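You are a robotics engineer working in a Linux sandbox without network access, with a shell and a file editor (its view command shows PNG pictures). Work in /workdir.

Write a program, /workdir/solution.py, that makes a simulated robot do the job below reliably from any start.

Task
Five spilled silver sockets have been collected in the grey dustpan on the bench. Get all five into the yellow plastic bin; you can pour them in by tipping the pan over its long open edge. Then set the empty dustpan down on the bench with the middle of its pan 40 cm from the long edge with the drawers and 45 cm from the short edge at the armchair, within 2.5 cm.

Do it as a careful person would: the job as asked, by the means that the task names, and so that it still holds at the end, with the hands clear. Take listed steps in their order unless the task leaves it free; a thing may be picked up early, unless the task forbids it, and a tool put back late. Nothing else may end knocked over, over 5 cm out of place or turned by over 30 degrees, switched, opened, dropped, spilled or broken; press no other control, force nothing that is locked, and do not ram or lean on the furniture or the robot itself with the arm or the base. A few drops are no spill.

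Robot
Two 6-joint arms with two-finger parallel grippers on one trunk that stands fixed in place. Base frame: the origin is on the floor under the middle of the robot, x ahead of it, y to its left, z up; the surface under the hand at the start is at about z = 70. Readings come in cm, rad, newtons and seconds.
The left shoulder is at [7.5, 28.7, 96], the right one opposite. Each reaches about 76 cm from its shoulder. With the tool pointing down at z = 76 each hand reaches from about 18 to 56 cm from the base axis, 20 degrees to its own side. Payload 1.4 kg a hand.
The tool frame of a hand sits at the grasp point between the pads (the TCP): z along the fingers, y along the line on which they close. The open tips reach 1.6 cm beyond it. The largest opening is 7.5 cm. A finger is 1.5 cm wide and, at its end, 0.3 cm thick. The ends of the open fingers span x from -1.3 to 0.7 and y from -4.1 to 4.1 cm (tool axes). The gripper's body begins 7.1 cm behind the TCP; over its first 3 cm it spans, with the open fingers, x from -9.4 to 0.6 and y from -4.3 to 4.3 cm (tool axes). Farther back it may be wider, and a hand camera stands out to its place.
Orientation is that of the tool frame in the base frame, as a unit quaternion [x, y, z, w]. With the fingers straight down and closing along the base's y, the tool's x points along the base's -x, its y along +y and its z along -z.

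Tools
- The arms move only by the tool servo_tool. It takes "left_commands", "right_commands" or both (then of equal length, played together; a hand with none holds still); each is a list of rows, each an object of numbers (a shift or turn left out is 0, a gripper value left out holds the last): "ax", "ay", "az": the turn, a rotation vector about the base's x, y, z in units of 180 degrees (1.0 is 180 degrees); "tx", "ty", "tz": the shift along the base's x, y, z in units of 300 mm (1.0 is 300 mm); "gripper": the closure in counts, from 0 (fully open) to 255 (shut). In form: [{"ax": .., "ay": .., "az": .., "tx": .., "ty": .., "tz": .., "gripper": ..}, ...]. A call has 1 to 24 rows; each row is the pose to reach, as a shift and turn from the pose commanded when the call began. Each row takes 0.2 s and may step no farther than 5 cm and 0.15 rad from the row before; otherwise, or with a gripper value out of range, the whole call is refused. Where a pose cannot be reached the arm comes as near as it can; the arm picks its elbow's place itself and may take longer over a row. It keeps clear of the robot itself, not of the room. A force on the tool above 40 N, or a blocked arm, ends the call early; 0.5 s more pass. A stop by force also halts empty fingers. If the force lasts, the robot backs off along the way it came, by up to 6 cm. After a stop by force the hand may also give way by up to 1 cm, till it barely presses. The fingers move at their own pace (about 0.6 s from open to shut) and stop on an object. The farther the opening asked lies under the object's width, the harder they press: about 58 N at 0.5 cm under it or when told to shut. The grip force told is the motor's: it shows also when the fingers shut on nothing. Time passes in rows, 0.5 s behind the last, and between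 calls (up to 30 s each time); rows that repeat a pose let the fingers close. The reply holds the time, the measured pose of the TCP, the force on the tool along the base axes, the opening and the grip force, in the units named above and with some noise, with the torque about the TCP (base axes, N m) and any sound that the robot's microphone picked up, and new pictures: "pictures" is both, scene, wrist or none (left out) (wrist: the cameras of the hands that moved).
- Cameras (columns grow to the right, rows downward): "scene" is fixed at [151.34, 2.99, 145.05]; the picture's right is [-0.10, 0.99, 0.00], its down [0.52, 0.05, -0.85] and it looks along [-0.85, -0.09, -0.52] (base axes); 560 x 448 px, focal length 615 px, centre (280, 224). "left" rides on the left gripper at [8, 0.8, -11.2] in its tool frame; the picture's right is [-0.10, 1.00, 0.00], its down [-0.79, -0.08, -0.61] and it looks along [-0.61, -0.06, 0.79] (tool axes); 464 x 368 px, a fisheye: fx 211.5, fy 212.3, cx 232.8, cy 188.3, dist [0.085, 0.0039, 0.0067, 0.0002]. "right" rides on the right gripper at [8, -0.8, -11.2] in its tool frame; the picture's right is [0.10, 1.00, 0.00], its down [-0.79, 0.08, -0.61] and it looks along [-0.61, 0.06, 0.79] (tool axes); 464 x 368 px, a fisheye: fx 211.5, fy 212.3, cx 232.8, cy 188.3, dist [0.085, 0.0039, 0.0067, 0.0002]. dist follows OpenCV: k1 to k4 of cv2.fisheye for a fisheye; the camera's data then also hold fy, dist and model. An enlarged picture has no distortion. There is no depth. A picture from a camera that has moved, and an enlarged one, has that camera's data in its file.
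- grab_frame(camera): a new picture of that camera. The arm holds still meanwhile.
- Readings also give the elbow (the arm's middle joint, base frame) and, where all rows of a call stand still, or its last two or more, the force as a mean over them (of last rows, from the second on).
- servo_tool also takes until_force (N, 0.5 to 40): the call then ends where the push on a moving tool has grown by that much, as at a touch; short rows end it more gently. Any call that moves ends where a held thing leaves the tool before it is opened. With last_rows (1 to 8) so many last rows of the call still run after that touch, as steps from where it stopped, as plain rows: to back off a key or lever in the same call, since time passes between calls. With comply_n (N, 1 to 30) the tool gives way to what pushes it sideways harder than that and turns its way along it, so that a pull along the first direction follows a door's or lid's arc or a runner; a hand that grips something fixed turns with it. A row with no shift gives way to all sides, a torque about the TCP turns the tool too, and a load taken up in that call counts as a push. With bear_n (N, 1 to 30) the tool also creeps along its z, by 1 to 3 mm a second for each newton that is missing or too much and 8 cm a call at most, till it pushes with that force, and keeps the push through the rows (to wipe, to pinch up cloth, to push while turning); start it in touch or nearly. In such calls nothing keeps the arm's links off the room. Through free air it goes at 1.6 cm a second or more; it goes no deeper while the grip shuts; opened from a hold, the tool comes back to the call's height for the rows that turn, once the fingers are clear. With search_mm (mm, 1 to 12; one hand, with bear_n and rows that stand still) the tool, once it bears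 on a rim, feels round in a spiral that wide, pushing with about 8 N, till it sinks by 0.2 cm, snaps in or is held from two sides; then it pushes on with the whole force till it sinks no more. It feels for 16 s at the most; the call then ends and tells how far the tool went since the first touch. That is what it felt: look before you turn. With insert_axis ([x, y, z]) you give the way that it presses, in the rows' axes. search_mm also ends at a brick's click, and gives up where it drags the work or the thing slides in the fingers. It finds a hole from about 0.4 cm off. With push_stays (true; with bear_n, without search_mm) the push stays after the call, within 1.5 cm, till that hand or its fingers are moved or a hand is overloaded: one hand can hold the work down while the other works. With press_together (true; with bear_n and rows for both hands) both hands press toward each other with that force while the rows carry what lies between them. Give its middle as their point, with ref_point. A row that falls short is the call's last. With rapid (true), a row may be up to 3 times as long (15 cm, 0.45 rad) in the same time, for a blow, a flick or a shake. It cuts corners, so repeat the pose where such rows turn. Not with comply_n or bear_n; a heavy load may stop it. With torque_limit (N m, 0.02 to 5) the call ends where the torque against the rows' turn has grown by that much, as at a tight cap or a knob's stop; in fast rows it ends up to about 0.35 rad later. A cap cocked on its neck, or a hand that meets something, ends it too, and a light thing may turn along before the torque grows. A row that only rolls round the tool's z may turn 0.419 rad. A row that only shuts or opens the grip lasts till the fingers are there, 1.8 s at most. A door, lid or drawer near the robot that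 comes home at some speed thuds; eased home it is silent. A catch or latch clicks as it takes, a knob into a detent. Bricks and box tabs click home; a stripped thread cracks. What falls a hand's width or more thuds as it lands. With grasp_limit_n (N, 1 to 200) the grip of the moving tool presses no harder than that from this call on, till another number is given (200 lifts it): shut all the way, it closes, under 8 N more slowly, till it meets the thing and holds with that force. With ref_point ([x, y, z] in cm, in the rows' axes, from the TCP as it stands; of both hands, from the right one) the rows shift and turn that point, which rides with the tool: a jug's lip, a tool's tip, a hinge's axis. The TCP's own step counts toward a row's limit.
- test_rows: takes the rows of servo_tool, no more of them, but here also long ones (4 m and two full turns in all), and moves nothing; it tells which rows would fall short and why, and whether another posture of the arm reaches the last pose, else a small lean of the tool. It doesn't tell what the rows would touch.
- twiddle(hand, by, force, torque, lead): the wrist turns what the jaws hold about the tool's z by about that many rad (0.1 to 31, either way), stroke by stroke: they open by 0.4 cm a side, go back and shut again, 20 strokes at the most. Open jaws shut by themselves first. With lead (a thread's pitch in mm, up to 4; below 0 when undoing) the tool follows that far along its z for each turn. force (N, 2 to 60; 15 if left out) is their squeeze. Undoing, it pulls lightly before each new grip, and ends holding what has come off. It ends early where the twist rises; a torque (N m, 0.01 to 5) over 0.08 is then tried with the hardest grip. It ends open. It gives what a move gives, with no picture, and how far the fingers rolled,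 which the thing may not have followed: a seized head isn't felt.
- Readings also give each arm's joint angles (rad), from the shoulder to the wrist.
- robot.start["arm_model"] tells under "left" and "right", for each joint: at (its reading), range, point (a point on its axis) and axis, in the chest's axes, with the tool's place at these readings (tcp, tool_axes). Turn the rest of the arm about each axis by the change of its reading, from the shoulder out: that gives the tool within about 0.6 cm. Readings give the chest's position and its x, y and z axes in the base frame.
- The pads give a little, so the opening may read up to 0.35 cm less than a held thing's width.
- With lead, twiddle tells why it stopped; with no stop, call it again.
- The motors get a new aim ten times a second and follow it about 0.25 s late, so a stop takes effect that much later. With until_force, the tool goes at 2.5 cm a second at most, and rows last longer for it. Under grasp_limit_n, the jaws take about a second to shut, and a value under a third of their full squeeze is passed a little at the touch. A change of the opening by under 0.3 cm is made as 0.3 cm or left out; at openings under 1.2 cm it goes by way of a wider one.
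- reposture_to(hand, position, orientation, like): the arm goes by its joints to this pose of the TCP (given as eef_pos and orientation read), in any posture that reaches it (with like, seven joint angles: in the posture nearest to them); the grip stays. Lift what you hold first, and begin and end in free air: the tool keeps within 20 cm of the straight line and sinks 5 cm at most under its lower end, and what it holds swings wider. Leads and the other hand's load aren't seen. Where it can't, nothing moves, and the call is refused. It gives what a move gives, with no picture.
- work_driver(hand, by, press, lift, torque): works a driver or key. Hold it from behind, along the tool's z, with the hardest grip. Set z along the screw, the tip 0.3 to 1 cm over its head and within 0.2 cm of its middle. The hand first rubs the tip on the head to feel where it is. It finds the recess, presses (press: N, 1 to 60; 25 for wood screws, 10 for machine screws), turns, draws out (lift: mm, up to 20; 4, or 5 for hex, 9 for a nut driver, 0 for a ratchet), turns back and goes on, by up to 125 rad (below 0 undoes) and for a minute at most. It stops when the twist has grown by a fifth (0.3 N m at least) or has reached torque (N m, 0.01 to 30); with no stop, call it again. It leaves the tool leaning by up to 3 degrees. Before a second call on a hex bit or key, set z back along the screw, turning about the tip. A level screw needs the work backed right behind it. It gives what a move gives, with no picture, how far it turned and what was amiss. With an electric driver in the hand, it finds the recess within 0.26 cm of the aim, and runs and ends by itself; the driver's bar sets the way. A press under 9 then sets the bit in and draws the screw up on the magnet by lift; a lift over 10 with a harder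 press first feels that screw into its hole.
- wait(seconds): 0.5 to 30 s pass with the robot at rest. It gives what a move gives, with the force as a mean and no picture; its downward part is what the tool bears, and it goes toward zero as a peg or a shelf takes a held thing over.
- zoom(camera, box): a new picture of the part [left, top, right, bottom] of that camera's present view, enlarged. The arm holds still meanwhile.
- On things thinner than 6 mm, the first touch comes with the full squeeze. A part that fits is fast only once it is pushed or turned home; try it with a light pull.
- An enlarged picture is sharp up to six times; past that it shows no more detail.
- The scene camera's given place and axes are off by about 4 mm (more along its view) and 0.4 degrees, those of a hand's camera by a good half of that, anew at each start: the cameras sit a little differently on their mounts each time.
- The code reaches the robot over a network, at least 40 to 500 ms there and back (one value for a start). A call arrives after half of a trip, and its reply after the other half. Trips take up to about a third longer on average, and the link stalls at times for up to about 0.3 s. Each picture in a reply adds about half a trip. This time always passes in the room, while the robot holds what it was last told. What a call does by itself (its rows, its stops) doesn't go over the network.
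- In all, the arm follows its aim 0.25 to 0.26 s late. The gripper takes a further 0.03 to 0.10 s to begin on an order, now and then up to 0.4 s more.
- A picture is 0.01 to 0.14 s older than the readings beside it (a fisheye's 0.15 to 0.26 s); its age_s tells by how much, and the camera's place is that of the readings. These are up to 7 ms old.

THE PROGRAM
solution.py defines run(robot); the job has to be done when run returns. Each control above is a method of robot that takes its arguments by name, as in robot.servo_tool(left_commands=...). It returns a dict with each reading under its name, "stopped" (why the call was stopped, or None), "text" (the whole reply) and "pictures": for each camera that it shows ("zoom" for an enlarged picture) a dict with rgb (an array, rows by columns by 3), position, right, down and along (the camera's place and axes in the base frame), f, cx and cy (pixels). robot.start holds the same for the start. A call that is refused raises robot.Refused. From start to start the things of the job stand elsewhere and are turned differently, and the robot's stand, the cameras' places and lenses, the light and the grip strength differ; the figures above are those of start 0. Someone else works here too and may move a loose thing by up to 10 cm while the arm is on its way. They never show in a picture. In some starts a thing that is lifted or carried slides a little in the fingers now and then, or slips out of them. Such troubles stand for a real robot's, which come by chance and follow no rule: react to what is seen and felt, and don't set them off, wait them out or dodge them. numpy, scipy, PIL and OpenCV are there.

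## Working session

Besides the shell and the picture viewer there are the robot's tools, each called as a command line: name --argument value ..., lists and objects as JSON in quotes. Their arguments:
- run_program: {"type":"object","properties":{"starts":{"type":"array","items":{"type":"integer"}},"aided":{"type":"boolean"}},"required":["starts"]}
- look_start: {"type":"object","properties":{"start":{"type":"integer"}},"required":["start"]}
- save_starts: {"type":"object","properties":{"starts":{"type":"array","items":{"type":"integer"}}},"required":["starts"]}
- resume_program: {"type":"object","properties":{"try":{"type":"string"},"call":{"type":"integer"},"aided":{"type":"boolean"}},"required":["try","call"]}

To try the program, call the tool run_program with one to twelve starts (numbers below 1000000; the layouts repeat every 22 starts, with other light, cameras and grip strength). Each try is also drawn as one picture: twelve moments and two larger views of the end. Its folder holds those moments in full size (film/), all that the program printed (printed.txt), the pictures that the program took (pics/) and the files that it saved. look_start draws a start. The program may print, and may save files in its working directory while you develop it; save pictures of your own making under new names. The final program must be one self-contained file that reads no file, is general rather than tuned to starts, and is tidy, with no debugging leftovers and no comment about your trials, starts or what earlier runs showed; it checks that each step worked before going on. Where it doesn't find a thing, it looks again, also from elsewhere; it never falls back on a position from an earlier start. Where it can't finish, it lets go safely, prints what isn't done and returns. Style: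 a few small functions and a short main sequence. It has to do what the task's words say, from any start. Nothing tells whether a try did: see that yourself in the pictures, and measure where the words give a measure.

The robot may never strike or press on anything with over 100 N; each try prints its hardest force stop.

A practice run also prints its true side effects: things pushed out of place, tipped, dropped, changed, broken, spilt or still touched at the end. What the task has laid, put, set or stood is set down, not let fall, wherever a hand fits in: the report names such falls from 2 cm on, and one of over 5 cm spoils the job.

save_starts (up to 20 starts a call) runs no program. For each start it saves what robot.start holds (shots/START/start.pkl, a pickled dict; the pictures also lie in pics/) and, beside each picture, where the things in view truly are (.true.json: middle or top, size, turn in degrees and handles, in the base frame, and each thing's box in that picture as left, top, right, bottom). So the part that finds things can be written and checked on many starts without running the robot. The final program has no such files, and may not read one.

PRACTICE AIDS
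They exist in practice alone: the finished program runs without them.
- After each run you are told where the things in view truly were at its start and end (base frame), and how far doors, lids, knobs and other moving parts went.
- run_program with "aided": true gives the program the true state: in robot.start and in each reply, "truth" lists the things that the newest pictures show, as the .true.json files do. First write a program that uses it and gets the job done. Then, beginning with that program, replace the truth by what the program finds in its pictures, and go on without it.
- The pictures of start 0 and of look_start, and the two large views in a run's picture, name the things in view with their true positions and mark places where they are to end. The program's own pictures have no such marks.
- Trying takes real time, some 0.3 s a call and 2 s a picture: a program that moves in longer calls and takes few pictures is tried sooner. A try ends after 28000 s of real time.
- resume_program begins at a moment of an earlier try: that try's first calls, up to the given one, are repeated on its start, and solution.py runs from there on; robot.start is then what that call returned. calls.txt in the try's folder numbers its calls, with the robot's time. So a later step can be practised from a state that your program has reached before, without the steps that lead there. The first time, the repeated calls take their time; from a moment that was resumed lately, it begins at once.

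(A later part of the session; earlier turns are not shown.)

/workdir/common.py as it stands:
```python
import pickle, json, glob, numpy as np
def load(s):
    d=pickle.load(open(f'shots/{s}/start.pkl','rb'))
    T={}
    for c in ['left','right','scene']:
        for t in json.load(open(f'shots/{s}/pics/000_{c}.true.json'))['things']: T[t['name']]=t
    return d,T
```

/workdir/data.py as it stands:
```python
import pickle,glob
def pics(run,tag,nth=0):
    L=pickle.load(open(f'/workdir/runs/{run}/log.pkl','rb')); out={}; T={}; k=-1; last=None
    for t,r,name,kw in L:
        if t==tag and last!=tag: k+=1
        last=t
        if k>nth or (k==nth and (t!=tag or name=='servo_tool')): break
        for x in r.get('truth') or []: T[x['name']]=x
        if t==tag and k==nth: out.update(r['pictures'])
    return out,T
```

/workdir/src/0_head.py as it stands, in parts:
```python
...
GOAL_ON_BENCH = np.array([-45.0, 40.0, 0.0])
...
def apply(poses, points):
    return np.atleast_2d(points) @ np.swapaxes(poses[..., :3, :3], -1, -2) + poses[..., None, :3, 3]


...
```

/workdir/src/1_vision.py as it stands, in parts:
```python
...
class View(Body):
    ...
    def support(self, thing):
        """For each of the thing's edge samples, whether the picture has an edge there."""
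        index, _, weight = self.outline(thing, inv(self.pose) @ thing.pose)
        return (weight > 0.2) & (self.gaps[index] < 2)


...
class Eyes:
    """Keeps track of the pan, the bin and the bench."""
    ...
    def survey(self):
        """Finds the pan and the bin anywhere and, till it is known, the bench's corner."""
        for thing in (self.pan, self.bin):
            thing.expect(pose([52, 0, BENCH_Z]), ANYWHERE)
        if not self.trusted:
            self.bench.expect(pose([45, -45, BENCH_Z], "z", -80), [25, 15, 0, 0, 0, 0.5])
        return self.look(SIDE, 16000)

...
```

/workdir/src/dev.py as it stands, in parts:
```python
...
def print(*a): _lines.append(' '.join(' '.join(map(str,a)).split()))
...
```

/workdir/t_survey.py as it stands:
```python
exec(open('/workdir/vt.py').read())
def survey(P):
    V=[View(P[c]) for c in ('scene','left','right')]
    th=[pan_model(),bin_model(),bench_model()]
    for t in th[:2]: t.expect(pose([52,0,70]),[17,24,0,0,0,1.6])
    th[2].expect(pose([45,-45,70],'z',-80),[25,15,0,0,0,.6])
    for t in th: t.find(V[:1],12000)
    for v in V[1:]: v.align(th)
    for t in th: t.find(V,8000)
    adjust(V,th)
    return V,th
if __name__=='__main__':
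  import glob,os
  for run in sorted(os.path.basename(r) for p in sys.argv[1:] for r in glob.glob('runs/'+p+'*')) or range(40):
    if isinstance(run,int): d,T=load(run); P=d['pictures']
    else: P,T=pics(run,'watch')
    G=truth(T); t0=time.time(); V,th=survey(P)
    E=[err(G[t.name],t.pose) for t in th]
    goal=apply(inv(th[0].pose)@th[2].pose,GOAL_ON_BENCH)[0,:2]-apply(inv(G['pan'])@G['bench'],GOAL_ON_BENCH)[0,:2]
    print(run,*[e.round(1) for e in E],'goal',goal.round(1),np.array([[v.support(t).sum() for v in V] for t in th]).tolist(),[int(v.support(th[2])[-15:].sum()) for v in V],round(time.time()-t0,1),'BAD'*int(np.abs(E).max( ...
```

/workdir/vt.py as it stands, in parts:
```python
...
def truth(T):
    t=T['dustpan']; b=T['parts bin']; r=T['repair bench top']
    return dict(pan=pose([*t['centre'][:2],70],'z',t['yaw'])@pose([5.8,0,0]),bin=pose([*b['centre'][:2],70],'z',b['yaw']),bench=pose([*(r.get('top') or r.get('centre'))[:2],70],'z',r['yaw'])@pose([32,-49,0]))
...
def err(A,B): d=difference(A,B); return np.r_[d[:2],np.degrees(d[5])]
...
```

run_program --starts '[44,45,46,47,52,53,56,57,58,61,64,65]' --aided true

```text
start 44: the simulator could not run this start; take another

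start 45: the program ran to its end; ended at 184 s after 95 calls; force stops 0; side effects: none; picture: runs/013_start45/film.png
truly, at the start (base frame, cm): 19 mm socket middle [39.6, 7.1, 71.8], turned -45.0 degrees; parts bin middle [62.0, -23.2, 76.2], turned -124.0 degrees; 17 mm socket middle [45.2, 7.1, 71.8], turned -45.0 degrees; 13 mm socket middle [39.6, 12.8, 71.7], turned -45.0 degrees; 10 mm socket middle [39.6, 1.4, 71.8], turned -45.0 degrees; 8 mm socket middle [33.9, 7.1, 71.7], turned -45.0 degrees; dustpan middle [36.9, 9.8, 73.2], turned -45.0 degrees; repair bench top top [79.2, 11.3, 70.0], turned -45.0 degrees; lever paddle middle [18.5, 32.6, 70.7], turned -45.0 degrees; worn castor wheel middle [54.3, 36.4, 124.5], turned to -0.0 degrees (shut 0.0, open 360.0); steel parts dish middle [3.5, 31.8, 72.1], turned -45.0 degrees
truly, at the end (base frame, cm): parts bin middle [62.0, -23.4, 76.2], turned -124.0 degrees; dustpan middle [59.3, 17.4, 73.2], turned -30.0 degrees; repair bench top top [79.2, 11.3, 70.0], turned -45.0 degrees; worn castor middle [54.1, 36.6, 122.9], turned -45.0 degrees; worn castor wheel middle [54.3, 36.4, 124.5], turned to -0.0 degrees (shut 0.0, open 360.0); lever paddle middle [18.5, 32.6, 70.7], turned -45.0 degrees; steel parts dish middle [3.5, 31.8, 72.1], turned -45.0 degrees
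truly, parts that move: worn castor wheel turns from 0 (shut) to 360 (open) degrees: -0 at the start, -0 to -0 on the way, -0 at the end; tool drawer slides from 0 (shut) to 330 (open) mm: 0 at the start, 0 to 0 on the way, 0 at the end; parts drawer slides from 0 (shut) to 330 (open) mm: 0 at the start, 0 to 0 on the way, 0 at the end; third castor wheel turns from 0 (shut) to 360 (open) degrees: -0 at the start, -0 to -0 on the way, -0 at the end; spray bottle trigger turns from 0 (shut) to 20 (open) degrees: -0 at the start, -0 to -0 on the way, -0 at the end; gas lift socket turns from 0 (shut) to 12 (open) degrees: -0 at the start, -0 to -0 on the way, -0 at the end

start 46: the program ran to its end; ended at 113 s after 63 calls; force stops 0; side effects: none; picture: runs/013_start46/film.png
truly, at the start (base frame, cm): 19 mm socket middle [39.6, 7.1, 71.8], turned -45.0 degrees; parts bin middle [59.0, -19.2, 76.2], turned -28.0 degrees; 17 mm socket middle [45.2, 7.1, 71.8], turned -45.0 degrees; 13 mm socket middle [39.6, 12.7, 71.7], turned -45.0 degrees; 10 mm socket middle [39.6, 1.4, 71.8], turned -45.0 degrees; 8 mm socket middle [33.9, 7.1, 71.7], turned -45.0 degrees; dustpan middle [36.9, 9.7, 73.2], turned -45.0 degrees; repair bench top top [79.2, 11.3, 70.0], turned -45.0 degrees; lever paddle middle [18.5, 32.6, 70.7], turned -45.0 degrees; worn castor middle [54.1, 36.6, 122.9], turned -45.0 degrees; worn castor wheel middle [54.3, 36.4, 124.5], turned to -0.0 degrees (shut 0.0, open 360.0); steel parts dish middle [3.5, 31.8, 72.1], turned -45.0 degrees
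truly, at the end (base frame, cm): 19 mm socket middle [57.2, -27.2, 71.5], turned 159.0 degrees; parts bin middle [59.1, -19.2, 76.2], turned -28.0 degrees; 17 mm socket middle [53.0, -27.1, 71.4], turned -124.0 degrees; 13 mm socket middle [58.8, -29.9, 71.2], turned -37.0 degrees; 10 mm socket middle [62.9, -21.5, 71.2], turned -67.0 degrees; 8 mm socket middle [59.0, -24.3, 71.2], turned -5.0 degrees; dustpan middle [59.1, 17.7, 73.2], turned -35.0 degrees; repair bench top top [79.2, 11.3, 70.0], turned -45.0 degrees; worn castor middle [54.1, 36.6, 122.9], turned -45.0 degrees; worn castor wheel middle [54.3, 36.4, 124.5], turned to -0.0 degrees (shut 0.0, open 360.0); lever paddle middle [18.5, 32.6, 70.7], turned -45.0 degrees; steel parts dish middle [3.5, 31.8, 72.1], turned -45.0 degrees
truly, parts that move: worn castor wheel turns from 0 (shut) to 360 (open) degrees: -0 at the start, -0 to -0 on the way, -0 at the end; tool drawer slides from 0 (shut) to 330 (open) mm: 0 at the start, 0 to 0 on the way, 0 at the end; parts drawer slides from 0 (shut) to 330 (open) mm: 0 at the start, 0 to 0 on the way, 0 at the end; third castor wheel turns from 0 (shut) to 360 (open) degrees: -0 at the start, -0 to -0 on the way, -0 at the end; spray bottle trigger turns from 0 (shut) to 20 (open) degrees: -0 at the start, -0 to -0 on the way, -0 at the end

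start 47: the simulator could not run this start; take another

start 52: the program ran to its end; ended at 223 s after 112 calls; force stops 0; side effects: none; picture: runs/013_start52/film.png
truly, at the start (base frame, cm): 19 mm socket middle [43.1, 3.6, 71.8], turned -45.0 degrees; parts bin middle [59.3, -23.4, 76.2], turned -136.0 degrees; 17 mm socket middle [48.8, 3.6, 71.8], turned -45.0 degrees; 13 mm socket middle [43.1, 9.2, 71.7], turned -45.0 degrees; 10 mm socket middle [43.1, -2.1, 71.8], turned -45.0 degrees; 8 mm socket middle [37.5, 3.6, 71.7], turned -45.0 degrees; dustpan middle [40.5, 6.2, 73.2], turned -45.0 degrees; repair bench top top [82.7, 7.8, 70.0], turned -45.0 degrees; lever paddle middle [22.0, 29.1, 70.7], turned -45.0 degrees; steel parts dish middle [7.1, 28.3, 72.1], turned -45.0 degrees; tool drawer middle [21.4, 23.4, 59.1], slid to 0.0 (shut 0.0, open 33.0)
truly, at the end (base frame, cm): 19 mm socket middle [59.1, -30.1, 71.5], turned 166.0 degrees; parts bin middle [59.3, -23.4, 76.2], turned -136.0 degrees; 13 mm socket middle [61.5, -30.2, 71.2], turned 164.0 degrees; 8 mm socket middle [62.8, -22.5, 71.2], turned 56.0 degrees; dustpan middle [63.7, 14.2, 73.2], turned -42.0 degrees; repair bench top top [82.7, 7.8, 70.0], turned -45.0 degrees; third castor wheel middle [28.7, 48.0, 124.5], turned to -0.0 degrees (shut 0.0, open 360.0); worn castor middle [57.6, 33.1, 122.9], turned -45.0 degrees; worn castor wheel middle [57.9, 32.9, 124.5], turned to -0.0 degrees (shut 0.0, open 360.0); lever paddle middle [22.0, 29.1, 70.7], turned -45.0 degrees; steel parts dish middle [7.1, 28.3, 72.1], turned -45.0 degrees
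truly, parts that move: tool drawer slides from 0 (shut) to 330 (open) mm: 0 at the start, 0 to 0 on the way, 0 at the end; worn castor wheel turns from 0 (shut) to 360 (open) degrees: -0 at the start, -0 to -0 on the way, -0 at the end; third castor wheel turns from 0 (shut) to 360 (open) degrees: -0 at the start, -0 to -0 on the way, -0 at the end; parts drawer slides from 0 (shut) to 330 (open) mm: 0 at the start, 0 to 0 on the way, 0 at the end; spray bottle trigger turns from 0 (shut) to 20 (open) degrees: -0 at the start, -0 to -0 on the way, -0 at the end; gas lift column slides from 0 (shut) to 100 (open) mm: 69.2 at the start, 69.2 to 69.2 on the way, 69.2 at the end; gas lift socket turns from 0 (shut) to 12 (open) degrees: -0 at the start, -0 to -0 on the way, -0 at the end; spare castor wheel turns from 0 (shut) to 360 (open) degrees: -0 at the start, -0 to -0 on the way, -0 at the end

start 53: the program ran to its end; ended at 148 s after 78 calls; force stops 0; side effects: none; picture: runs/013_start53/film.png
truly, at the start (base frame, cm): 19 mm socket middle [43.1, 3.6, 71.8], turned -45.0 degrees; parts bin middle [63.9, -29.3, 76.2], turned 127.0 degrees; 17 mm socket middle [48.8, 3.6, 71.8], turned -45.0 degrees; 13 mm socket middle [43.1, 9.2, 71.7], turned -45.0 degrees; 10 mm socket middle [43.1, -2.1, 71.8], turned -45.0 degrees; 8 mm socket middle [37.5, 3.6, 71.7], turned -45.0 degrees; dustpan middle [40.5, 6.2, 73.2], turned -45.0 degrees; repair bench top top [82.7, 7.8, 70.0], turned -45.0 degrees; lever paddle middle [22.0, 29.1, 70.7], turned -45.0 degrees; steel parts dish middle [7.1, 28.3, 72.1], turned -45.0 degrees
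truly, at the end (base frame, cm): parts bin middle [63.9, -29.4, 76.2], turned 127.0 degrees; 17 mm socket middle [70.2, -29.7, 71.4], turned 49.0 degrees; dustpan middle [63.0, 13.4, 73.2], turned -35.0 degrees; repair bench top top [82.7, 7.8, 70.0], turned -45.0 degrees; castor middle [28.4, 48.3, 122.9], turned -45.0 degrees; third castor wheel middle [28.7, 48.0, 124.5], turned to -0.0 degrees (shut 0.0, open 360.0); lever paddle middle [22.0, 29.1, 70.7], turned -45.0 degrees; worn castor middle [57.6, 33.1, 122.9], turned -45.0 degrees; worn castor wheel middle [57.9, 32.9, 124.5], turned to -0.0 degrees (shut 0.0, open 360.0); steel parts dish middle [7.1, 28.3, 72.1], turned -45.0 degrees; sponge middle [10.6, 46.0, 71.6]
truly, parts that move: worn castor wheel turns from 0 (shut) to 360 (open) degrees: -0 at the start, -0 to -0 on the way, -0 at the end; third castor wheel turns from 0 (shut) to 360 (open) degrees: -0 at the start, -0 to -0 on the way, -0 at the end; tool drawer slides from 0 (shut) to 330 (open) mm: 0 at the start, 0 to 0 on the way, 0 at the end; parts drawer slides from 0 (shut) to 330 (open) mm: 0 at the start, 0 to 0 on the way, 0 at the end; spray bottle trigger turns from 0 (shut) to 20 (open) degrees: -0 at the start, -0 to -0 on the way, -0 at the end

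start 56: the program ran to its end; ended at 118 s after 64 calls; force stops 0; side effects: none; picture: runs/013_start56/film.png
truly, at the start (base frame, cm): 19 mm socket middle [39.6, 7.1, 71.8], turned -45.0 degrees; parts bin middle [57.9, -24.1, 76.2], turned 49.0 degrees; 17 mm socket middle [45.2, 7.1, 71.8], turned -45.0 degrees; 13 mm socket middle [39.6, 12.8, 71.7], turned -45.0 degrees; 10 mm socket middle [39.6, 1.4, 71.8], turned -45.0 degrees; 8 mm socket middle [33.9, 7.1, 71.7], turned -45.0 degrees; dustpan middle [36.9, 9.8, 73.2], turned -45.0 degrees; repair bench top top [79.2, 11.3, 70.0], turned -45.0 degrees; lever paddle middle [18.5, 32.6, 70.7], turned -45.0 degrees
truly, at the end (base frame, cm): parts bin middle [58.0, -24.2, 76.2], turned 49.0 degrees; 17 mm socket middle [66.3, -24.4, 71.5], turned 169.0 degrees; 13 mm socket middle [65.5, -26.9, 71.3], turned 71.0 degrees; 10 mm socket middle [58.6, -29.3, 71.3], turned -168.0 degrees; 8 mm socket middle [63.6, -32.3, 71.2], turned 9.0 degrees; dustpan middle [58.6, 18.9, 73.2], turned -40.0 degrees; repair bench top top [79.2, 11.3, 70.0], turned -45.0 degrees; worn castor middle [54.1, 36.6, 122.9], turned -45.0 degrees; worn castor wheel middle [54.3, 36.4, 124.5], turned to -0.0 degrees (shut 0.0, open 360.0); lever paddle middle [18.5, 32.6, 70.7], turned -45.0 degrees
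truly, parts that move: worn castor wheel turns from 0 (shut) to 360 (open) degrees: -0 at the start, -0 to -0 on the way, -0 at the end; tool drawer slides from 0 (shut) to 330 (open) mm: 0 at the start, 0 to 0 on the way, 0 at the end; parts drawer slides from 0 (shut) to 330 (open) mm: 0 at the start, 0 to 0 on the way, 0 at the end; third castor wheel turns from 0 (shut) to 360 (open) degrees: -0 at the start, -0 to -0 on the way, -0 at the end; spray bottle trigger turns from 0 (shut) to 20 (open) degrees: -0 at the start, -0 to -0 on the way, -0 at the end

start 57: the program ran to its end; ended at 191 s after 94 calls; force stops 0; side effects: none; picture: runs/013_start57/film.png
truly, at the start (base frame, cm): 19 mm socket middle [46.7, 0.0, 71.8], turned -45.0 degrees; parts bin middle [66.1, -30.0, 76.2], turned 128.0 degrees; 17 mm socket middle [52.3, 0.0, 71.8], turned -45.0 degrees; 13 mm socket middle [46.7, 5.7, 71.7], turned -45.0 degrees; 10 mm socket middle [46.7, -5.6, 71.8], turned -45.0 degrees; 8 mm socket middle [41.0, 0.0, 71.7], turned -45.0 degrees; dustpan middle [44.0, 2.7, 73.2], turned -45.0 degrees; repair bench top top [86.3, 4.3, 70.0], turned -45.0 degrees; lever paddle middle [25.6, 25.6, 70.7], turned -45.0 degrees; steel parts dish middle [10.6, 24.8, 72.1], turned -45.0 degrees; tool drawer middle [25.0, 19.9, 59.1], slid to 0.0 (shut 0.0, open 33.0)
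truly, at the end (base frame, cm): parts bin middle [66.2, -30.1, 76.2], turned 128.0 degrees; 17 mm socket middle [74.1, -29.4, 71.8], turned -110.0 degrees; dustpan middle [65.8, 11.7, 73.2], turned -40.0 degrees; repair bench top top [86.3, 4.3, 70.0], turned -45.0 degrees; castor middle [32.0, 44.8, 122.9], turned -45.0 degrees; third castor wheel middle [32.2, 44.5, 124.5], turned to -0.0 degrees (shut 0.0, open 360.0); lever paddle middle [25.6, 25.6, 70.7], turned -45.0 degrees; steel parts dish middle [10.6, 24.8, 72.1], turned -45.0 degrees; worn castor middle [61.2, 29.6, 122.9], turned -45.0 degrees; worn castor wheel middle [61.4, 29.3, 124.5], turned to -0.0 degrees (shut 0.0, open 360.0); sponge middle [14.1, 42.4, 71.6]
truly, parts that move: tool drawer slides from 0 (shut) to 330 (open) mm: 0 at the start, 0 to 0 on the way, 0 at the end; worn castor wheel turns from 0 (shut) to 360 (open) degrees: -0 at the start, -0 to -0 on the way, -0 at the end; third castor wheel turns from 0 (shut) to 360 (open) degrees: -0 at the start, -0 to -0 on the way, -0 at the end; parts drawer slides from 0 (shut) to 330 (open) mm: 0 at the start, 0 to 0 on the way, 0 at the end; spray bottle trigger turns from 0 (shut) to 20 (open) degrees: -0 at the start, -0 to -0 on the way, -0 at the end; gas lift column slides from 0 (shut) to 100 (open) mm: 69.2 at the start, 69.2 to 69.2 on the way, 69.2 at the end; gas lift socket turns from 0 (shut) to 12 (open) degrees: -0 at the start, -0 to -0 on the way, -0 at the end

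start 58: the program ran to its end; ended at 206 s after 118 calls; force stops 0; side effects: none; picture: runs/013_start58/film.png
truly, at the start (base frame, cm): 19 mm socket middle [46.7, 7.1, 71.8], turned -45.0 degrees; parts bin middle [59.7, -17.3, 76.2], turned -62.0 degrees; 17 mm socket middle [52.3, 7.1, 71.8], turned -45.0 degrees; 13 mm socket middle [46.7, 12.7, 71.7], turned -45.0 degrees; 10 mm socket middle [46.7, 1.4, 71.8], turned -45.0 degrees; 8 mm socket middle [41.0, 7.1, 71.7], turned -45.0 degrees; dustpan middle [44.0, 9.7, 73.2], turned -45.0 degrees; repair bench top top [86.3, 11.3, 70.0], turned -45.0 degrees; lever paddle middle [25.6, 32.6, 70.7], turned -45.0 degrees; steel parts dish middle [10.6, 31.8, 72.1], turned -45.0 degrees; worn castor middle [61.2, 36.6, 122.9], turned -45.0 degrees; worn castor wheel middle [61.4, 36.4, 124.5], turned to -0.0 degrees (shut 0.0, open 360.0); tool drawer middle [25.0, 26.9, 59.1], slid to 0.0 (shut 0.0, open 33.0)
truly, at the end (base frame, cm): 19 mm socket middle [58.8, -23.0, 71.8], turned -34.0 degrees; parts bin middle [59.7, -17.3, 76.2], turned -62.0 degrees; 13 mm socket middle [64.9, -18.9, 71.2], turned 132.0 degrees; 10 mm socket middle [66.8, -19.9, 71.3], turned 129.0 degrees; 8 mm socket middle [61.3, -20.2, 71.3], turned 168.0 degrees; dustpan middle [68.2, 19.1, 73.2], turned -55.0 degrees; repair bench top top [86.3, 11.3, 70.0], turned -45.0 degrees; castor middle [32.0, 51.8, 122.9], turned -45.0 degrees; third castor wheel middle [32.2, 51.6, 124.5], turned to -0.0 degrees (shut 0.0, open 360.0); lever paddle middle [25.6, 32.6, 70.7], turned -45.0 degrees; steel parts dish middle [10.6, 31.8, 72.1], turned -45.0 degrees; worn castor middle [61.2, 36.6, 122.9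], turned -45.0 degrees; worn castor wheel middle [61.4, 36.4, 124.5], turned to -0.0 degrees (shut 0.0, open 360.0)
truly, parts that move: worn castor wheel turns from 0 (shut) to 360 (open) degrees: -0 at the start, -0 to -0 on the way, -0 at the end; tool drawer slides from 0 (shut) to 330 (open) mm: 0 at the start, 0 to 0 on the way, 0 at the end; third castor wheel turns from 0 (shut) to 360 (open) degrees: -0 at the start, -0 to -0 on the way, -0 at the end; parts drawer slides from 0 (shut) to 330 (open) mm: 0 at the start, 0 to 0 on the way, 0 at the end; gas lift socket turns from 0 (shut) to 12 (open) degrees: -0 at the start, -0 to -0 on the way, -0 at the end; gas lift column slides from 0 (shut) to 100 (open) mm: 69.3 at the start, 69.3 to 69.3 on the way, 69.3 at the end

start 61: the program ran to its end; ended at 132 s after 67 calls; force stops 0; side effects: none; picture: runs/013_start61/film.png
truly, at the start (base frame, cm): 19 mm socket middle [46.7, 7.1, 71.8], turned -45.0 degrees; parts bin middle [62.5, -18.8, 76.2], turned 125.0 degrees; 17 mm socket middle [52.3, 7.1, 71.8], turned -45.0 degrees; 13 mm socket middle [46.7, 12.7, 71.7], turned -45.0 degrees; 10 mm socket middle [46.7, 1.4, 71.8], turned -45.0 degrees; 8 mm socket middle [41.0, 7.1, 71.7], turned -45.0 degrees; dustpan middle [44.0, 9.7, 73.2], turned -45.0 degrees; repair bench top top [86.3, 11.3, 70.0], turned -45.0 degrees; lever paddle middle [25.6, 32.6, 70.7], turned -45.0 degrees; steel parts dish middle [10.6, 31.8, 72.1], turned -45.0 degrees; worn castor middle [61.2, 36.6, 122.9], turned -45.0 degrees; tool drawer middle [25.0, 26.9, 59.1], slid to 0.0 (shut 0.0, open 33.0); worn castor wheel middle [61.4, 36.4, 124.5], turned to -0.0 degrees (shut 0.0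, open 360.0)
truly, at the end (base frame, cm): 19 mm socket middle [67.5, -21.8, 71.8], turned -39.0 degrees; parts bin middle [62.6, -18.9, 76.2], turned 125.0 degrees; 17 mm socket middle [60.8, -15.8, 71.4], turned -90.0 degrees; 13 mm socket middle [64.8, -24.2, 71.2], turned 120.0 degrees; 10 mm socket middle [60.5, -26.6, 71.2], turned -16.0 degrees; 8 mm socket middle [61.9, -21.8, 71.2], turned -134.0 degrees; dustpan middle [51.6, 8.6, 73.2], turned -54.0 degrees; repair bench top top [86.3, 11.3, 70.0], turned -45.0 degrees; castor middle [32.0, 51.8, 122.9], turned -45.0 degrees; third castor wheel middle [32.2, 51.6, 124.5], turned to -0.0 degrees (shut 0.0, open 360.0); lever paddle middle [25.6, 32.6, 70.7], turned -45.0 degrees; steel parts dish middle [10.6, 31.8, 72.1], turned -45.0 degrees; worn castor middle [61.2, 36.6, 122.9], turned -45.0 degrees; worn castor wheel middle [61.4, 36.4, 124.5], turned to -0.0 degrees (shut 0.0, open 360.0)
truly, parts that move: tool drawer slides from 0 (shut) to 330 (open) mm: 0 at the start, 0 to 0 on the way, 0 at the end; worn castor wheel turns from 0 (shut) to 360 (open) degrees: -0 at the start, -0 to -0 on the way, -0 at the end; third castor wheel turns from 0 (shut) to 360 (open) degrees: -0 at the start, -0 to -0 on the way, -0 at the end; parts drawer slides from 0 (shut) to 330 (open) mm: 0 at the start, 0 to 0 on the way, 0 at the end
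CRASH

start 64: the program ran to its end; ended at 131 s after 63 calls; force stops 0; side effects: none; picture: runs/013_start64/film.png
truly, at the start (base frame, cm): 19 mm socket middle [43.1, 3.5, 71.8], turned -45.0 degrees; parts bin middle [62.4, -20.2, 76.2], turned -153.0 degrees; 17 mm socket middle [48.8, 3.5, 71.8], turned -45.0 degrees; 13 mm socket middle [43.1, 9.2, 71.7], turned -45.0 degrees; 10 mm socket middle [43.1, -2.1, 71.8], turned -45.0 degrees; 8 mm socket middle [37.5, 3.5, 71.7], turned -45.0 degrees; dustpan middle [40.5, 6.2, 73.2], turned -45.0 degrees; repair bench top top [82.7, 7.8, 70.0], turned -45.0 degrees; lever paddle middle [22.0, 29.1, 70.7], turned -45.0 degrees; steel parts dish middle [7.1, 28.3, 72.1], turned -45.0 degrees; tool drawer middle [21.4, 23.4, 59.1], slid to 0.0 (shut 0.0, open 33.0)
truly, at the end (base frame, cm): parts bin middle [62.5, -20.3, 76.2], turned -153.0 degrees; dustpan middle [62.0, 13.9, 73.2], turned -25.0 degrees; repair bench top top [82.7, 7.8, 70.0], turned -45.0 degrees; third castor wheel middle [28.7, 48.0, 124.5], turned to -0.0 degrees (shut 0.0, open 360.0); lever paddle middle [22.0, 29.1, 70.7], turned -45.0 degrees; worn castor wheel middle [57.9, 32.8, 124.5], turned to -0.0 degrees (shut 0.0, open 360.0); steel parts dish middle [7.1, 28.3, 72.1], turned -45.0 degrees; sponge middle [10.6, 46.0, 71.6]
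truly, parts that move: tool drawer slides from 0 (shut) to 330 (open) mm: 0 at the start, 0 to 0 on the way, 0 at the end; third castor wheel turns from 0 (shut) to 360 (open) degrees: -0 at the start, -0 to -0 on the way, -0 at the end; worn castor wheel turns from 0 (shut) to 360 (open) degrees: -0 at the start, -0 to -0 on the way, -0 at the end; parts drawer slides from 0 (shut) to 330 (open) mm: 0 at the start, 0 to 0 on the way, 0 at the end; spray bottle trigger turns from 0 (shut) to 20 (open) degrees: -0 at the start, -0 to -0 on the way, -0 at the end

start 65: the program ran to its end; ended at 202 s after 98 calls; force stops 0; side effects: none; picture: runs/013_start65/film.png
truly, at the start (base frame, cm): 19 mm socket middle [43.1, 3.5, 71.8], turned -45.0 degrees; parts bin middle [61.7, -21.9, 76.2], turned 124.0 degrees; 17 mm socket middle [48.8, 3.5, 71.8], turned -45.0 degrees; 13 mm socket middle [43.1, 9.2, 71.7], turned -45.0 degrees; 10 mm socket middle [43.1, -2.1, 71.8], turned -45.0 degrees; 8 mm socket middle [37.5, 3.5, 71.7], turned -45.0 degrees; dustpan middle [40.5, 6.2, 73.2], turned -45.0 degrees; repair bench top top [82.7, 7.8, 70.0], turned -45.0 degrees; lever paddle middle [22.0, 29.1, 70.7], turned -45.0 degrees; worn castor middle [57.6, 33.1, 122.9], turned -45.0 degrees; worn castor wheel middle [57.9, 32.8, 124.5], turned to -0.0 degrees (shut 0.0, open 360.0); tool drawer middle [21.4, 23.4, 59.1], slid to 0.0 (shut 0.0, open 33.0)
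truly, at the end (base frame, cm): 19 mm socket middle [62.5, -27.9, 71.5], turned -55.0 degrees; parts bin middle [61.7, -22.0, 76.2], turned 124.0 degrees; 17 mm socket middle [67.6, -18.7, 71.4], turned 125.0 degrees; 13 mm socket middle [68.0, -23.3, 71.2], turned -142.0 degrees; 10 mm socket middle [68.5, -20.7, 71.8], turned -133.0 degrees; 8 mm socket middle [60.3, -26.8, 71.2], turned -50.0 degrees; dustpan middle [63.5, 15.4, 73.2], turned -45.0 degrees; repair bench top top [82.7, 7.8, 70.0], turned -45.0 degrees; third castor wheel middle [28.7, 48.0, 124.5], turned to -0.0 degrees (shut 0.0, open 360.0); worn castor middle [57.6, 33.1, 122.9], turned -45.0 degrees; worn castor wheel middle [57.9, 32.8, 124.5], turned to -0.0 degrees (shut 0.0, open 360.0); lever paddle middle [22.0, 29.1, 70.7], turned -45.0 degrees
truly, parts that move: worn castor wheel turns from 0 (shut) to 360 (open) degrees: -0 at the start, -0 to -0 on the way, -0 at the end; tool drawer slides from 0 (shut) to 330 (open) mm: 0 at the start, 0 to 0 on the way, 0 at the end; third castor wheel turns from 0 (shut) to 360 (open) degrees: -0 at the start, -0 to -0 on the way, -0 at the end; parts drawer slides from 0 (shut) to 330 (open) mm: 0 at the start, 0 to 0 on the way, 0 at the end; spray bottle trigger turns from 0 (shut) to 20 (open) degrees: -0 at the start, -0 to -0 on the way, -0 at the end; gas lift column slides from 0 (shut) to 100 (open) mm: 69.2 at the start, 69.2 to 69.2 on the way, 69.2 at the end; gas lift socket turns from 0 (shut) to 12 (open) degrees: -0 at the start, -0 to -0 on the way, -0 at the end
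```

```bash
cd /workdir; python summ.py 013; ls runs | grep 013 | tr '\n' ' '; tail -32 runs/013_start61/log.txt | grep -v '^    ' | cut -c1-170; du -sh runs
```

```text
/workdir/runs/013_start44 no log
013_start45 maxerr 0.5cm 2deg goalerr [0.2 0.7] grasps 2 thuds 4 notseen 0 reach 0 tool [ 0.5 -0.2 -1.4 0.1 2.4 -1.2]
013_start46 maxerr 0.6cm 8deg goalerr [-0.   0.3] grasps 1 thuds 3 notseen 0 reach 0 tool [-0.3 0.6 -0.3 -1.4 -0.6 0.1]
/workdir/runs/013_start47 no log
013_start52 maxerr 1.2cm 2deg goalerr [0.8 0.4] grasps 3 thuds 3 notseen 0 reach 0 tool [-0.9 -0.3 1.1 2.2 -2.3 1. ]
     Trouble: the fingers missed the dustpan
013_start53 maxerr 0.4cm 4deg goalerr [0.8 0. ] grasps 1 thuds 4 notseen 1 reach 0 tool [-0.1 -1. -0.6 1. 3.8 -2.5]
     Trouble: the dustpan or the bin is no longer where it was
013_start56 maxerr 1.2cm 10deg goalerr [-1.2  0.3] grasps 1 thuds 4 notseen 0 reach 0 tool [-0.5 0.3 -0.6 -1. -2.4 0.8]
013_start57 maxerr 0.7cm 1deg goalerr [-1.   0.2] grasps 2 thuds 3 notseen 0 reach 0 tool [-0.5 -0. 0.6 3.1 -1.6 -1.8]
013_start58 maxerr 0.5cm 1deg goalerr [0.4 0.7] grasps 3 thuds 4 notseen 0 reach 0 tool [-0. -0.8 0.2 0.7 -0.4 1. ]
     Trouble: stopped in row 5 (right hand): the held thing left the tool; the commanded pose is now the measured one
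013_start61 maxerr 0.3cm 2deg goalerr [ -3.9 -18.4] grasps 1 thuds 2 notseen 3 reach 0 tool [-0.4 -0.4 -0.8 0. 1.2 -1.2]
     Traceback (most recent call last):
     TypeError: cannot unpack non-iterable NoneType object
013_start64 maxerr 2.0cm 5deg goalerr [-0.5  0.7] grasps 1 thuds 4 notseen 0 reach 0 tool [-0.2 -1. 0.3 0.1 -1. 3.2]
013_start65 maxerr 0.5cm 3deg goalerr [-0.2  0.8] grasps 2 thuds 4 notseen 4 reach 0 tool [ 0.3 0.1 -0.1 -2.1 -1.3 1.6]
013_start44 013_start45 013_start46 013_start47 013_start52 013_start53 013_start56 013_start57 013_start58 013_start61 013_start64 013_start65 L9 NOTSEEN pan [59. -4.5 93.7][-29.9 19. 29.2] bin [ 61.4 -18.4] 122 [[50, 30], [56, 60]] ERR [-0.7 0.7 0.2 -0.9 -1.5 0.2] [-1.1 0.4]
L10 ok pan [58.8 -4.5 93.7][-30.1 20.3 29.1] bin [ 61.4 -18.4] 122 [[55, 30], [57, 59]] ERR [-0.9 0.6 0.1 -0.3 -0.5 0.1] [-1.1 0.4]
#41 right 7 t 74.4 [ 49.4 -7. 100.2] F [-2 0 -2] open 0.26 heard: thud, thud
L11 NOTSEEN pan [60.2 -5.1 95.9][-28.8 28.3 31.3] bin [ 61.1 -18.2] 124 [[38, 29], [63, 59]] ERR [-0.8 0.6 -0. 0.4 -1. -0. ] [-1.5 0.7]
L12 NOTSEEN pan [60.3 -5.1 95.9][-28.7 28.3 31.5] bin [ 61.2 -18.2] 124 [[37, 31], [60, 64]] ERR [-0.8 0.6 -0. 0.5 -1.3 -0.3] [-1.4 0.7]
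#46 right 9 t 86.5 [ 51.5 -8.6 101.3] F [-6 0 -3] open 0.26
L13 ok pan [61.3 -6.4 95.1][-31.2 40.8 28.8] bin [ 61.1 -18.2] 124 [[66, 45], [57, 61]] ERR [-0.9 0.6 -0.1 -0.2 -0.3 -0.2] [-1.5 0.7]
#49 right 14 t 92.6 [44.4 -3. 93.6] F [ 0 -1 -1] open 0.26
L14 ok pan [55.6 -1.7 90.5][-28.5 0.1 -0.7] bin [ 61.3 -18.3] 125 [[80, 44], [59, 51]] ERR [-0.8 0.8 0. 0.2 0.4 -0. ] [-1.3 0.6]
#52 right 10 t 98.7 [43.7 8.1 88.8] F [-6 -6 -3] open 0.26
L15 ok pan [54.3 3.9 85.8][-54. -0.5 -1.5] bin [ 61.1 -18.3] 125 [[76, 58], [72, 39]] ERR [-0.9 0.6 0. 0.7 1.1 -0.9] [-1.5 0.6]
#55 right 8 t 108.1 [43.8 8.9 77.5] F [ 1 1 -1] open 0.26
L16 ok pan [54.5 4.4 74.6][-55.1 -1.5 0.4] bin [ 61.2 -18.1] 124 [[82, 50], [71, 18]] ERR [-0.9 0.7 0.1 0.8 -1.4 -1. ] [-1.4 0.8]
#58 right 6 t 115.2 [43.6 8.8 74.2] F [ 0 0 -1] open 0.26
L17 ok pan [54.1 4.5 71.1][-54.6 -0.5 0.3] bin [ 61.1 -18. ] 124 [[83, 46], [69, 21]] ERR [-0.9 0.7 0. 0.1 0.3 -0.6] [-1.5 0.9]
#61 right 5 t 120.0 [43.5 8.9 73.2] F [-4 -3 3] open 0.26
#62 right 3 t 122.5 [43.4 9. 73.3] F [ 0 1 -1] open 4.51
#63 right 11 t 125.5 [43.5 9.1 88.7] F [ 0 -1 -1] open 4.51
#64 right 18 t 130.0 [ 21. -25.9 110.3] F [-1 2 3] open 7.5
L18 ok pan [54.1 4.7 70. ][-54.3 0. 0. ] bin [ 61.1 -18.2] 125 [[87, 77, 82], [72, 64, 73]] ERR [-0.9 0.8 0. 0. 0. -0.3] [-1.5 0.7]
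Traceback (most recent call last):
  File "solution.py", line 666, in run
  File "solution.py", line 628, in run
  File "solution.py", line 615, in shift_pan
TypeError: cannot unpack non-iterable NoneType object

1.3G	runs
```

```bash
cd /workdir && ls -la runs/013_start44 runs/013_start47 | head; grep -B7 -A5 Trouble runs/013_start58/log.txt | cut -c1-170; echo; grep -B9 Trouble runs/013_start52/log.txt | cut -c1-170; echo;  grep -B5 Trouble runs/013_start53/log.txt | cut -c1-170
```

```text
runs/013_start44:
total 52
drwxr-xr-x  4 agent agent  4096 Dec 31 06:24 .
drwxr-xr-x 45 agent agent  4096 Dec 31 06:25 ..
drwxr-xr-x  2 agent agent  4096 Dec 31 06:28 .link
drwxr-xr-x  2 agent agent  4096 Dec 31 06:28 pics
-rw-r--r--  1 agent agent     0 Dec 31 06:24 printed.txt
-rw-r--r--  1 agent agent 35314 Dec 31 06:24 solution.py

runs/013_start47:
#16 right 6 t 37.8 [35.9 8.5 72.3] F [1 0 2] open 4.51
#17 right 3 t 39.4 [35.9 8.6 72.3] F [-1 -2 2] open 0.27
#18 right 8 t 41.5 [34.5 7.5 72.4] F [ 3 3 -5] open 0.27
L3 ok pan [46.5 4.5 71.3][-45.1 -6.6 0.8] bin [ 59.6 -17.2] -61 [[75, 51], [66, 47]] ERR [ 0.1 -0.2 -0. 0.3 -0.1 0.5] [-0.1 0.1]
#21 right 6 t 44.7 [35.2 7.4 75.4] F [ 2 3 -6] open 0.27
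L4 ok pan [47.2 4.6 75.1][-44.9 -8.9 4.6] bin [ 59.6 -17.2] -62 [[75, 52], [65, 37]] ERR [ 0.1 -0.3 -0. 0.2 -0.1 0.1] [-0.1 0.1]
#24 right 16 t 47.5 [37. 9.1 82. ] F [ 0 -2 -2] open 0.0 stopped in row 5 (right hand): the held thing left the tool; the commanded pose is now the measured one
Trouble: stopped in row 5 (right hand): the held thing left the tool; the commanded pose is now the measured one
#25 right 6 t 49.3 [37. 9. 89.3] F [ 1 -1 -3] open 0.0
#26 right 18 t 53.5 [ 20.8 -26.3 110. ] F [ 0 1 -2] open 7.45
L5 ok pan [46.9 4.4 70. ][-44.4 0. 0. ] bin [ 59.6 -17.2] -61 [[73, 81, 75], [64, 65, 61]] ERR [-0. -0.2 0. 0. 0. -0.4] [-0.1 0.1]
#30 right 13 t 59.8 [34.5 6.3 92.8] F [-1 -4 -1] open 4.45
#31 right 6 t 61.5 [35. 7. 84.1] F [0 1 2] open 4.45

L17 ok pan [64.7 9.2 70. ][-42.4 0. 0. ] bin [ 59.3 -22.7] -136 [[88, 80, 73], [57, 45, 78]] ERR [ 0. 0.4 0. 0. 0. -0.4] [-0. 0.7]
toolerr [-0.2 -0.2 0.6 1. -3.4 0.6]
#69 left 3 t 144.2 [53.2 20.1 84.3] F [-6 0 0] open 6.4
L18 ok pan [64.8 9.3 70. ][-42.4 0. 0. ] bin [ 59.4 -22.8] -136 [[90, 73, 71], [53, 42, 73]] ERR [ 0. 0.4 0. 0. 0. -0.4] [0.1 0.6]
toolerr [-0.4 -0.2 0.6 1.2 -3.4 0.6]
#73 left 7 t 151.8 [53.6 19.9 78.6] F [0 0 2] open 6.4
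#74 left 5 t 153.7 [53.1 19.8 73.6] F [0 0 2] open 6.4
#75 left 3 t 155.6 [53. 19.7 73.5] F [0 1 1] open 0.0
#76 left 3 t 157.4 [52.9 19.8 73.4] F [-1 0 2] open 6.44
Trouble: the fingers missed the dustpan

#7 right 6 t 24.2 [33.4 5.9 83.5] F [ 0 -2 2] open 4.5
L1 ok pan [44.4 2.4 70. ][-44.7 0. 0. ] bin [ 64.3 -28.8] 128 [[87, 63, 68], [43, 13, 0]] ERR [-0.2 0.3 0. 0. 0. 0.3] [0.4 0.5]
toolerr [-0.5 -1.6 -0.5 1.7 3.4 -2.6]
#11 right 3 t 28.8 [33.5 6.8 83.6] F [-2 -4 1] open 4.5
L2 NOTSEEN pan [44.4 2.4 70. ][-44.7 0. 0. ] bin [ 64.3 -28.9] 128 [[87, 62, 68], [42, 11, 0]] ERR [-0.2 0.3 0. 0. 0. 0.3] [0.4 0.4]
Trouble: the dustpan or the bin is no longer where it was
```

```bash
cd /workdir && grep -A4 Trouble runs/013_start52/log.txt | cut -c1-170; python - <<'E'
import pickle
L=pickle.load(open('runs/013_start52/log.pkl','rb')); i=-1; last=None
for t,r,n,k in L:
    if n=='fit': continue
    i+=1
    d=[x for x in r.get('truth') or [] if x['name']=='dustpan']
    if i>60 and d and d[0]['centre']!=last: print(i,n,d[0]['centre'],d[0]['yaw']); last=d[0]['centre']
    if i>80: break
E
ls runs/013_start44/pics runs/013_start47/pics | tr '\n' ' ' | cut -c1-600; cat runs/013_start47/printed.txt; ls -la runs/013_start44/.link | head -5
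```

```text
Trouble: the fingers missed the dustpan
#77 left 10 t 160.3 [53. 20. 88.8] F [ 0 0 -2] open 6.44
#78 left 13 t 163.8 [ 21.4 26.3 110.1] F [1 2 4] open 7.44
L19 ok pan [66.7 0.3 70. ][-41.9 0. 0. ] bin [ 59.3 -22.7] -136 [[88, 81, 48], [60, 64, 71]] ERR [-0.2 0.5 0. 0. 0. 0.1] [-0. 0.7]
#82 left 14 t 173.9 [54.4 11.3 94.6] F [ 3 -1 2] open 6.44
61 grab_frame [60.4, 12.7, 73.2] -42.0
73 servo_tool [62.6, 3.7, 73.2] -42.0
runs/013_start44/pics: 000_left.json 000_left.png 000_right.json 000_right.png 000_scene.json 000_scene.png 003_scene.json 003_scene.png 004_left.json 004_left.png 005_right.json 005_right.png 009_scene.json 009_scene.png 010_left.json 010_left.png 011_right.json 011_right.png 014_scene.json 014_scene.png 015_left.json 015_left.png 016_right.json 016_right.png 023_scene.json 023_scene.png 024_left.json 024_left.png 026_scene.json 026_scene.png 027_left.json 027_left.png 030_scene.json 030_scene.png 031_left.json 031_left.png 035_scene.json 035_scene.png 036_left.json 036_left.png 039_scene.jso
total 460
drwxr-xr-x 2 agent agent 4096 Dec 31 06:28 .
drwxr-xr-x 4 agent agent 4096 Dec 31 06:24 ..
-rw-r--r-- 1 agent agent 4825 Jan  1  1970 answer0
-rw-r--r-- 1 agent agent 3201 Jan  1  1970 answer1
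```

```bash
cd /workdir && for s in 44 47; do ls -l --time-style=full-iso runs/013_start$s/pics | tail -2 | cut -c23-; done; ls -ld --time-style=full-iso runs/013_*/log.txt runs/013_*/solution.py | cut -c30- | awk '{print substr($2,1,8),$4}' | sed 's/runs.013_//' | tr '\n' ' '; free -m; df -h /workdir | tail -1; ls -la runs/013_start58/log.pkl
```

```text
nt    269 1970-01-01 00:00:00.000000000 +0000 063_left.json
nt 256016 1970-01-01 00:00:00.000000000 +0000 063_left.png
nt    267 1970-01-01 00:00:00.000000000 +0000 049_left.json
nt 250285 1970-01-01 00:00:00.000000000 +0000 049_left.png
2026-12- +0000 2026-12- +0000 2026-12- +0000 2026-12- +0000 2026-12- +0000 2026-12- +0000 2026-12- +0000 2026-12- +0000 2026-12- +0000 2026-12- +0000 2026-12- +0000 2026-12- +0000 2026-12- +0000 2026-12- +0000 2026-12- +0000 2026-12- +0000 2026-12- +0000 2026-12- +0000 2026-12- +0000 2026-12- +0000 2026-12- +0000 2026-12- +0000                total        used        free      shared  buff/cache   available
Mem:            3984         384        3328          13         495        3600
Swap:              0           0           0
/dev/vda        252G  2.7G   79G   4% /
-rw-r--r-- 1 agent agent 44059927 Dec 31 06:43 runs/013_start58/log.pkl
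```

```bash
cd /workdir && (dmesg 2>/dev/null | grep -i -E 'oom|killed' | tail -3); for r in runs/013_*; do echo -n "${r#runs/013_start} $(date -r $r/solution.py +%M:%S)-$(date -r $r +%M:%S); "; done; /usr/bin/time -f '%M kB %U s' python t_survey.py 013_start61 2>&1 | tail -2
```

```text
44 24:06-24:06; 45 25:02-43:59; 46 24:10-41:09; 47 25:04-25:05; 52 24:36-44:18; 53 25:01-43:06; 56 24:34-41:54; 57 24:11-43:12; 58 24:32-44:08; 61 25:02-42:39; 64 24:34-42:11; 65 24:09-43:33; bash: line 119: /usr/bin/time: No such file or directory
```

```bash
cd /workdir && cat > t_survey.py <<'E'
exec(open('/workdir/vt.py').read())
class R:
    def __init__(s,P): s.P=P
    def grab_frame(s,camera): return dict(pictures=s.P)
def runs(pats): return sorted(r.split('/')[-2] for p in pats for r in glob.glob('/workdir/runs/'+p+'*/log.pkl'))
def watch(run):
    f=f'/workdir/runs/{run}/watch.pkl'
    if not os.path.exists(f): pickle.dump(pics(run,'watch'),open(f,'wb'))
    return pickle.load(open(f,'rb'))
if __name__=='__main__':
  for run in runs(sys.argv[1:]):
    P,T=watch(run); G=truth(T or load(int(run.split('start')[1])%22)[1]); e=Eyes(R(P)); ok=e.survey(); V=list(e.views.values()); th=e.things
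    E=[err(G[t.name],t.pose) for t in th]
    goal=apply(inv(th[0].pose)@th[2].pose,GOAL_ON_BENCH)[0,:2]-apply(inv(G['pan'])@G['bench'],GOAL_ON_BENCH)[0,:2]
    print(*' '.join(map(str,[run,ok,*[e.round(1) for e in E[:2]],'goal',goal.round(1),np.array([[v.support(t).sum() for v in V] for t in th]).tolist(),[int(v.support(th[2])[-15:].sum()) for v in V],'BAD'*int(np.abs(E).max()>2.5)])).split())
E
python t_survey.py 010 011 > /tmp/a.txt & python t_survey.py 012 013; wait; cat /tmp/a.txt
```

```text
012_start11 True [-0.9 0.1 -0.1] [-0.8 0.2 0.3] goal [-0.4 0.2] [[78, 88, 75], [78, 57, 68], [17, 16, 41]] [0, 0, 15]
012_start41 True [ 0.1 -0.9 0. ] [ 0.3 -1. 0.7] goal [0.1 0.3] [[74, 73, 64], [64, 66, 72], [39, 42, 49]] [10, 11, 14]
012_start6 True [-0.5 -0.4 -0.3] [-0.5 -0.7 0.3] goal [0.5 0.2] [[79, 86, 78], [52, 57, 63], [17, 24, 34]] [1, 0, 10]
013_start45 True [0.4 0.3 0.1] [0.3 0.4 0.2] goal [0.2 0.3] [[89, 84, 80], [63, 58, 74], [27, 17, 34]] [7, 0, 10]
013_start46 True [-0.4 0.8 0.4] [-0.2 0.9 1.2] goal [ 0.4 -0. ] [[83, 85, 80], [61, 62, 65], [37, 10, 36]] [11, 0, 12]
013_start52 True [ 0.3 0.8 -0.3] [ 0. 0.9 -0.3] goal [0.2 0.3] [[80, 87, 79], [59, 58, 77], [28, 27, 39]] [6, 7, 14]
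013_start53 True [-0.3 0.1 0.5] [0.4 0.3 1.4] goal [ 1. -0.1] [[86, 77, 80], [43, 58, 70], [27, 17, 19]] [7, 10, 3]
013_start56 True [-0.5 0. 0.2] [-0.5 0.1 0.4] goal [-1. 0.2] [[76, 86, 80], [63, 62, 74], [20, 15, 34]] [0, 6, 10]
013_start57 True [ 0.1 0.3 -0.4] [0.2 0.4 1.3] goal [-0.8 0.2] [[88, 77, 79], [60, 61, 72], [22, 20, 24]] [0, 10, 3]
013_start58 True [-0.1 -0.2 -0.5] [-0.2 0.1 0.3] goal [0. 0.3] [[73, 85, 72], [59, 67, 64], [27, 13, 35]] [3, 1, 13]
013_start61 False [-1. 0.5 -0. ] [-1.6 0.5 -0.2] goal [42.1 3.8] [[85, 77, 74], [68, 68, 72], [21, 22, 42]] [9, 6, 12] BAD
013_start64 True [ 0.1 0.2 -0.6] [-0.3 0.3 -0.3] goal [-0.7 0.3] [[74, 82, 72], [74, 71, 73], [26, 23, 39]] [0, 0, 14]
013_start65 True [-0.1 1.1 0.2] [-0.1 1.1 -0.2] goal [0. 0.2] [[85, 83, 75], [80, 64, 69], [33, 17, 40]] [11, 0, 15]
010_start0 False [ 0.2 0.9 -0.2] [-0.3 0.9 -0.7] goal [-0.8 0.2] [[87, 84, 77], [53, 57, 63], [17, 14, 26]] [0, 1, 5]
010_start11 True [-1. 0. -0.1] [-0.9 0.2 0.3] goal [-0.6 0.2] [[76, 87, 70], [77, 56, 70], [19, 21, 40]] [0, 2, 14]
010_start19 True [ 0.6 -0.2 -0.4] [0.4 0.1 0.8] goal [0.1 0. ] [[86, 77, 60], [72, 67, 66], [44, 37, 46]] [15, 12, 14]
011_start14 True [ 1. -0. -0.5] [ 1. 0. -0.3] goal [0.1 0.3] [[83, 89, 77], [74, 69, 69], [34, 13, 39]] [7, 0, 15]
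011_start19 True [ 0.7 -0.1 -0.3] [ 0.2 -0.2 0. ] goal [ 0.2 -0.1] [[86, 76, 61], [69, 67, 65], [43, 37, 47]] [15, 12, 14]
011_start41 True [ 0.1 -0.9 -0.2] [ 0.4 -0.9 0.3] goal [0.1 0.3] [[82, 73, 57], [62, 63, 66], [38, 37, 46]] [10, 13, 14]
011_start5 True [-0.2 0.7 0.3] [-0.2 0.8 0.5] goal [0.4 0.2] [[86, 87, 76], [63, 61, 67], [27, 25, 37]] [6, 0, 12]
011_start6 True [-0.5 -0.4 -0. ] [-0.4 -0.6 0.3] goal [0.7 0.1] [[79, 82, 79], [56, 54, 64], [19, 25, 37]] [1, 1, 13]
011_start7 True [ 0.2 -0. -0.2] [0.2 0.2 0.5] goal [0.3 0.3] [[85, 89, 80], [52, 64, 62], [30, 12, 39]] [5, 1, 15]
```

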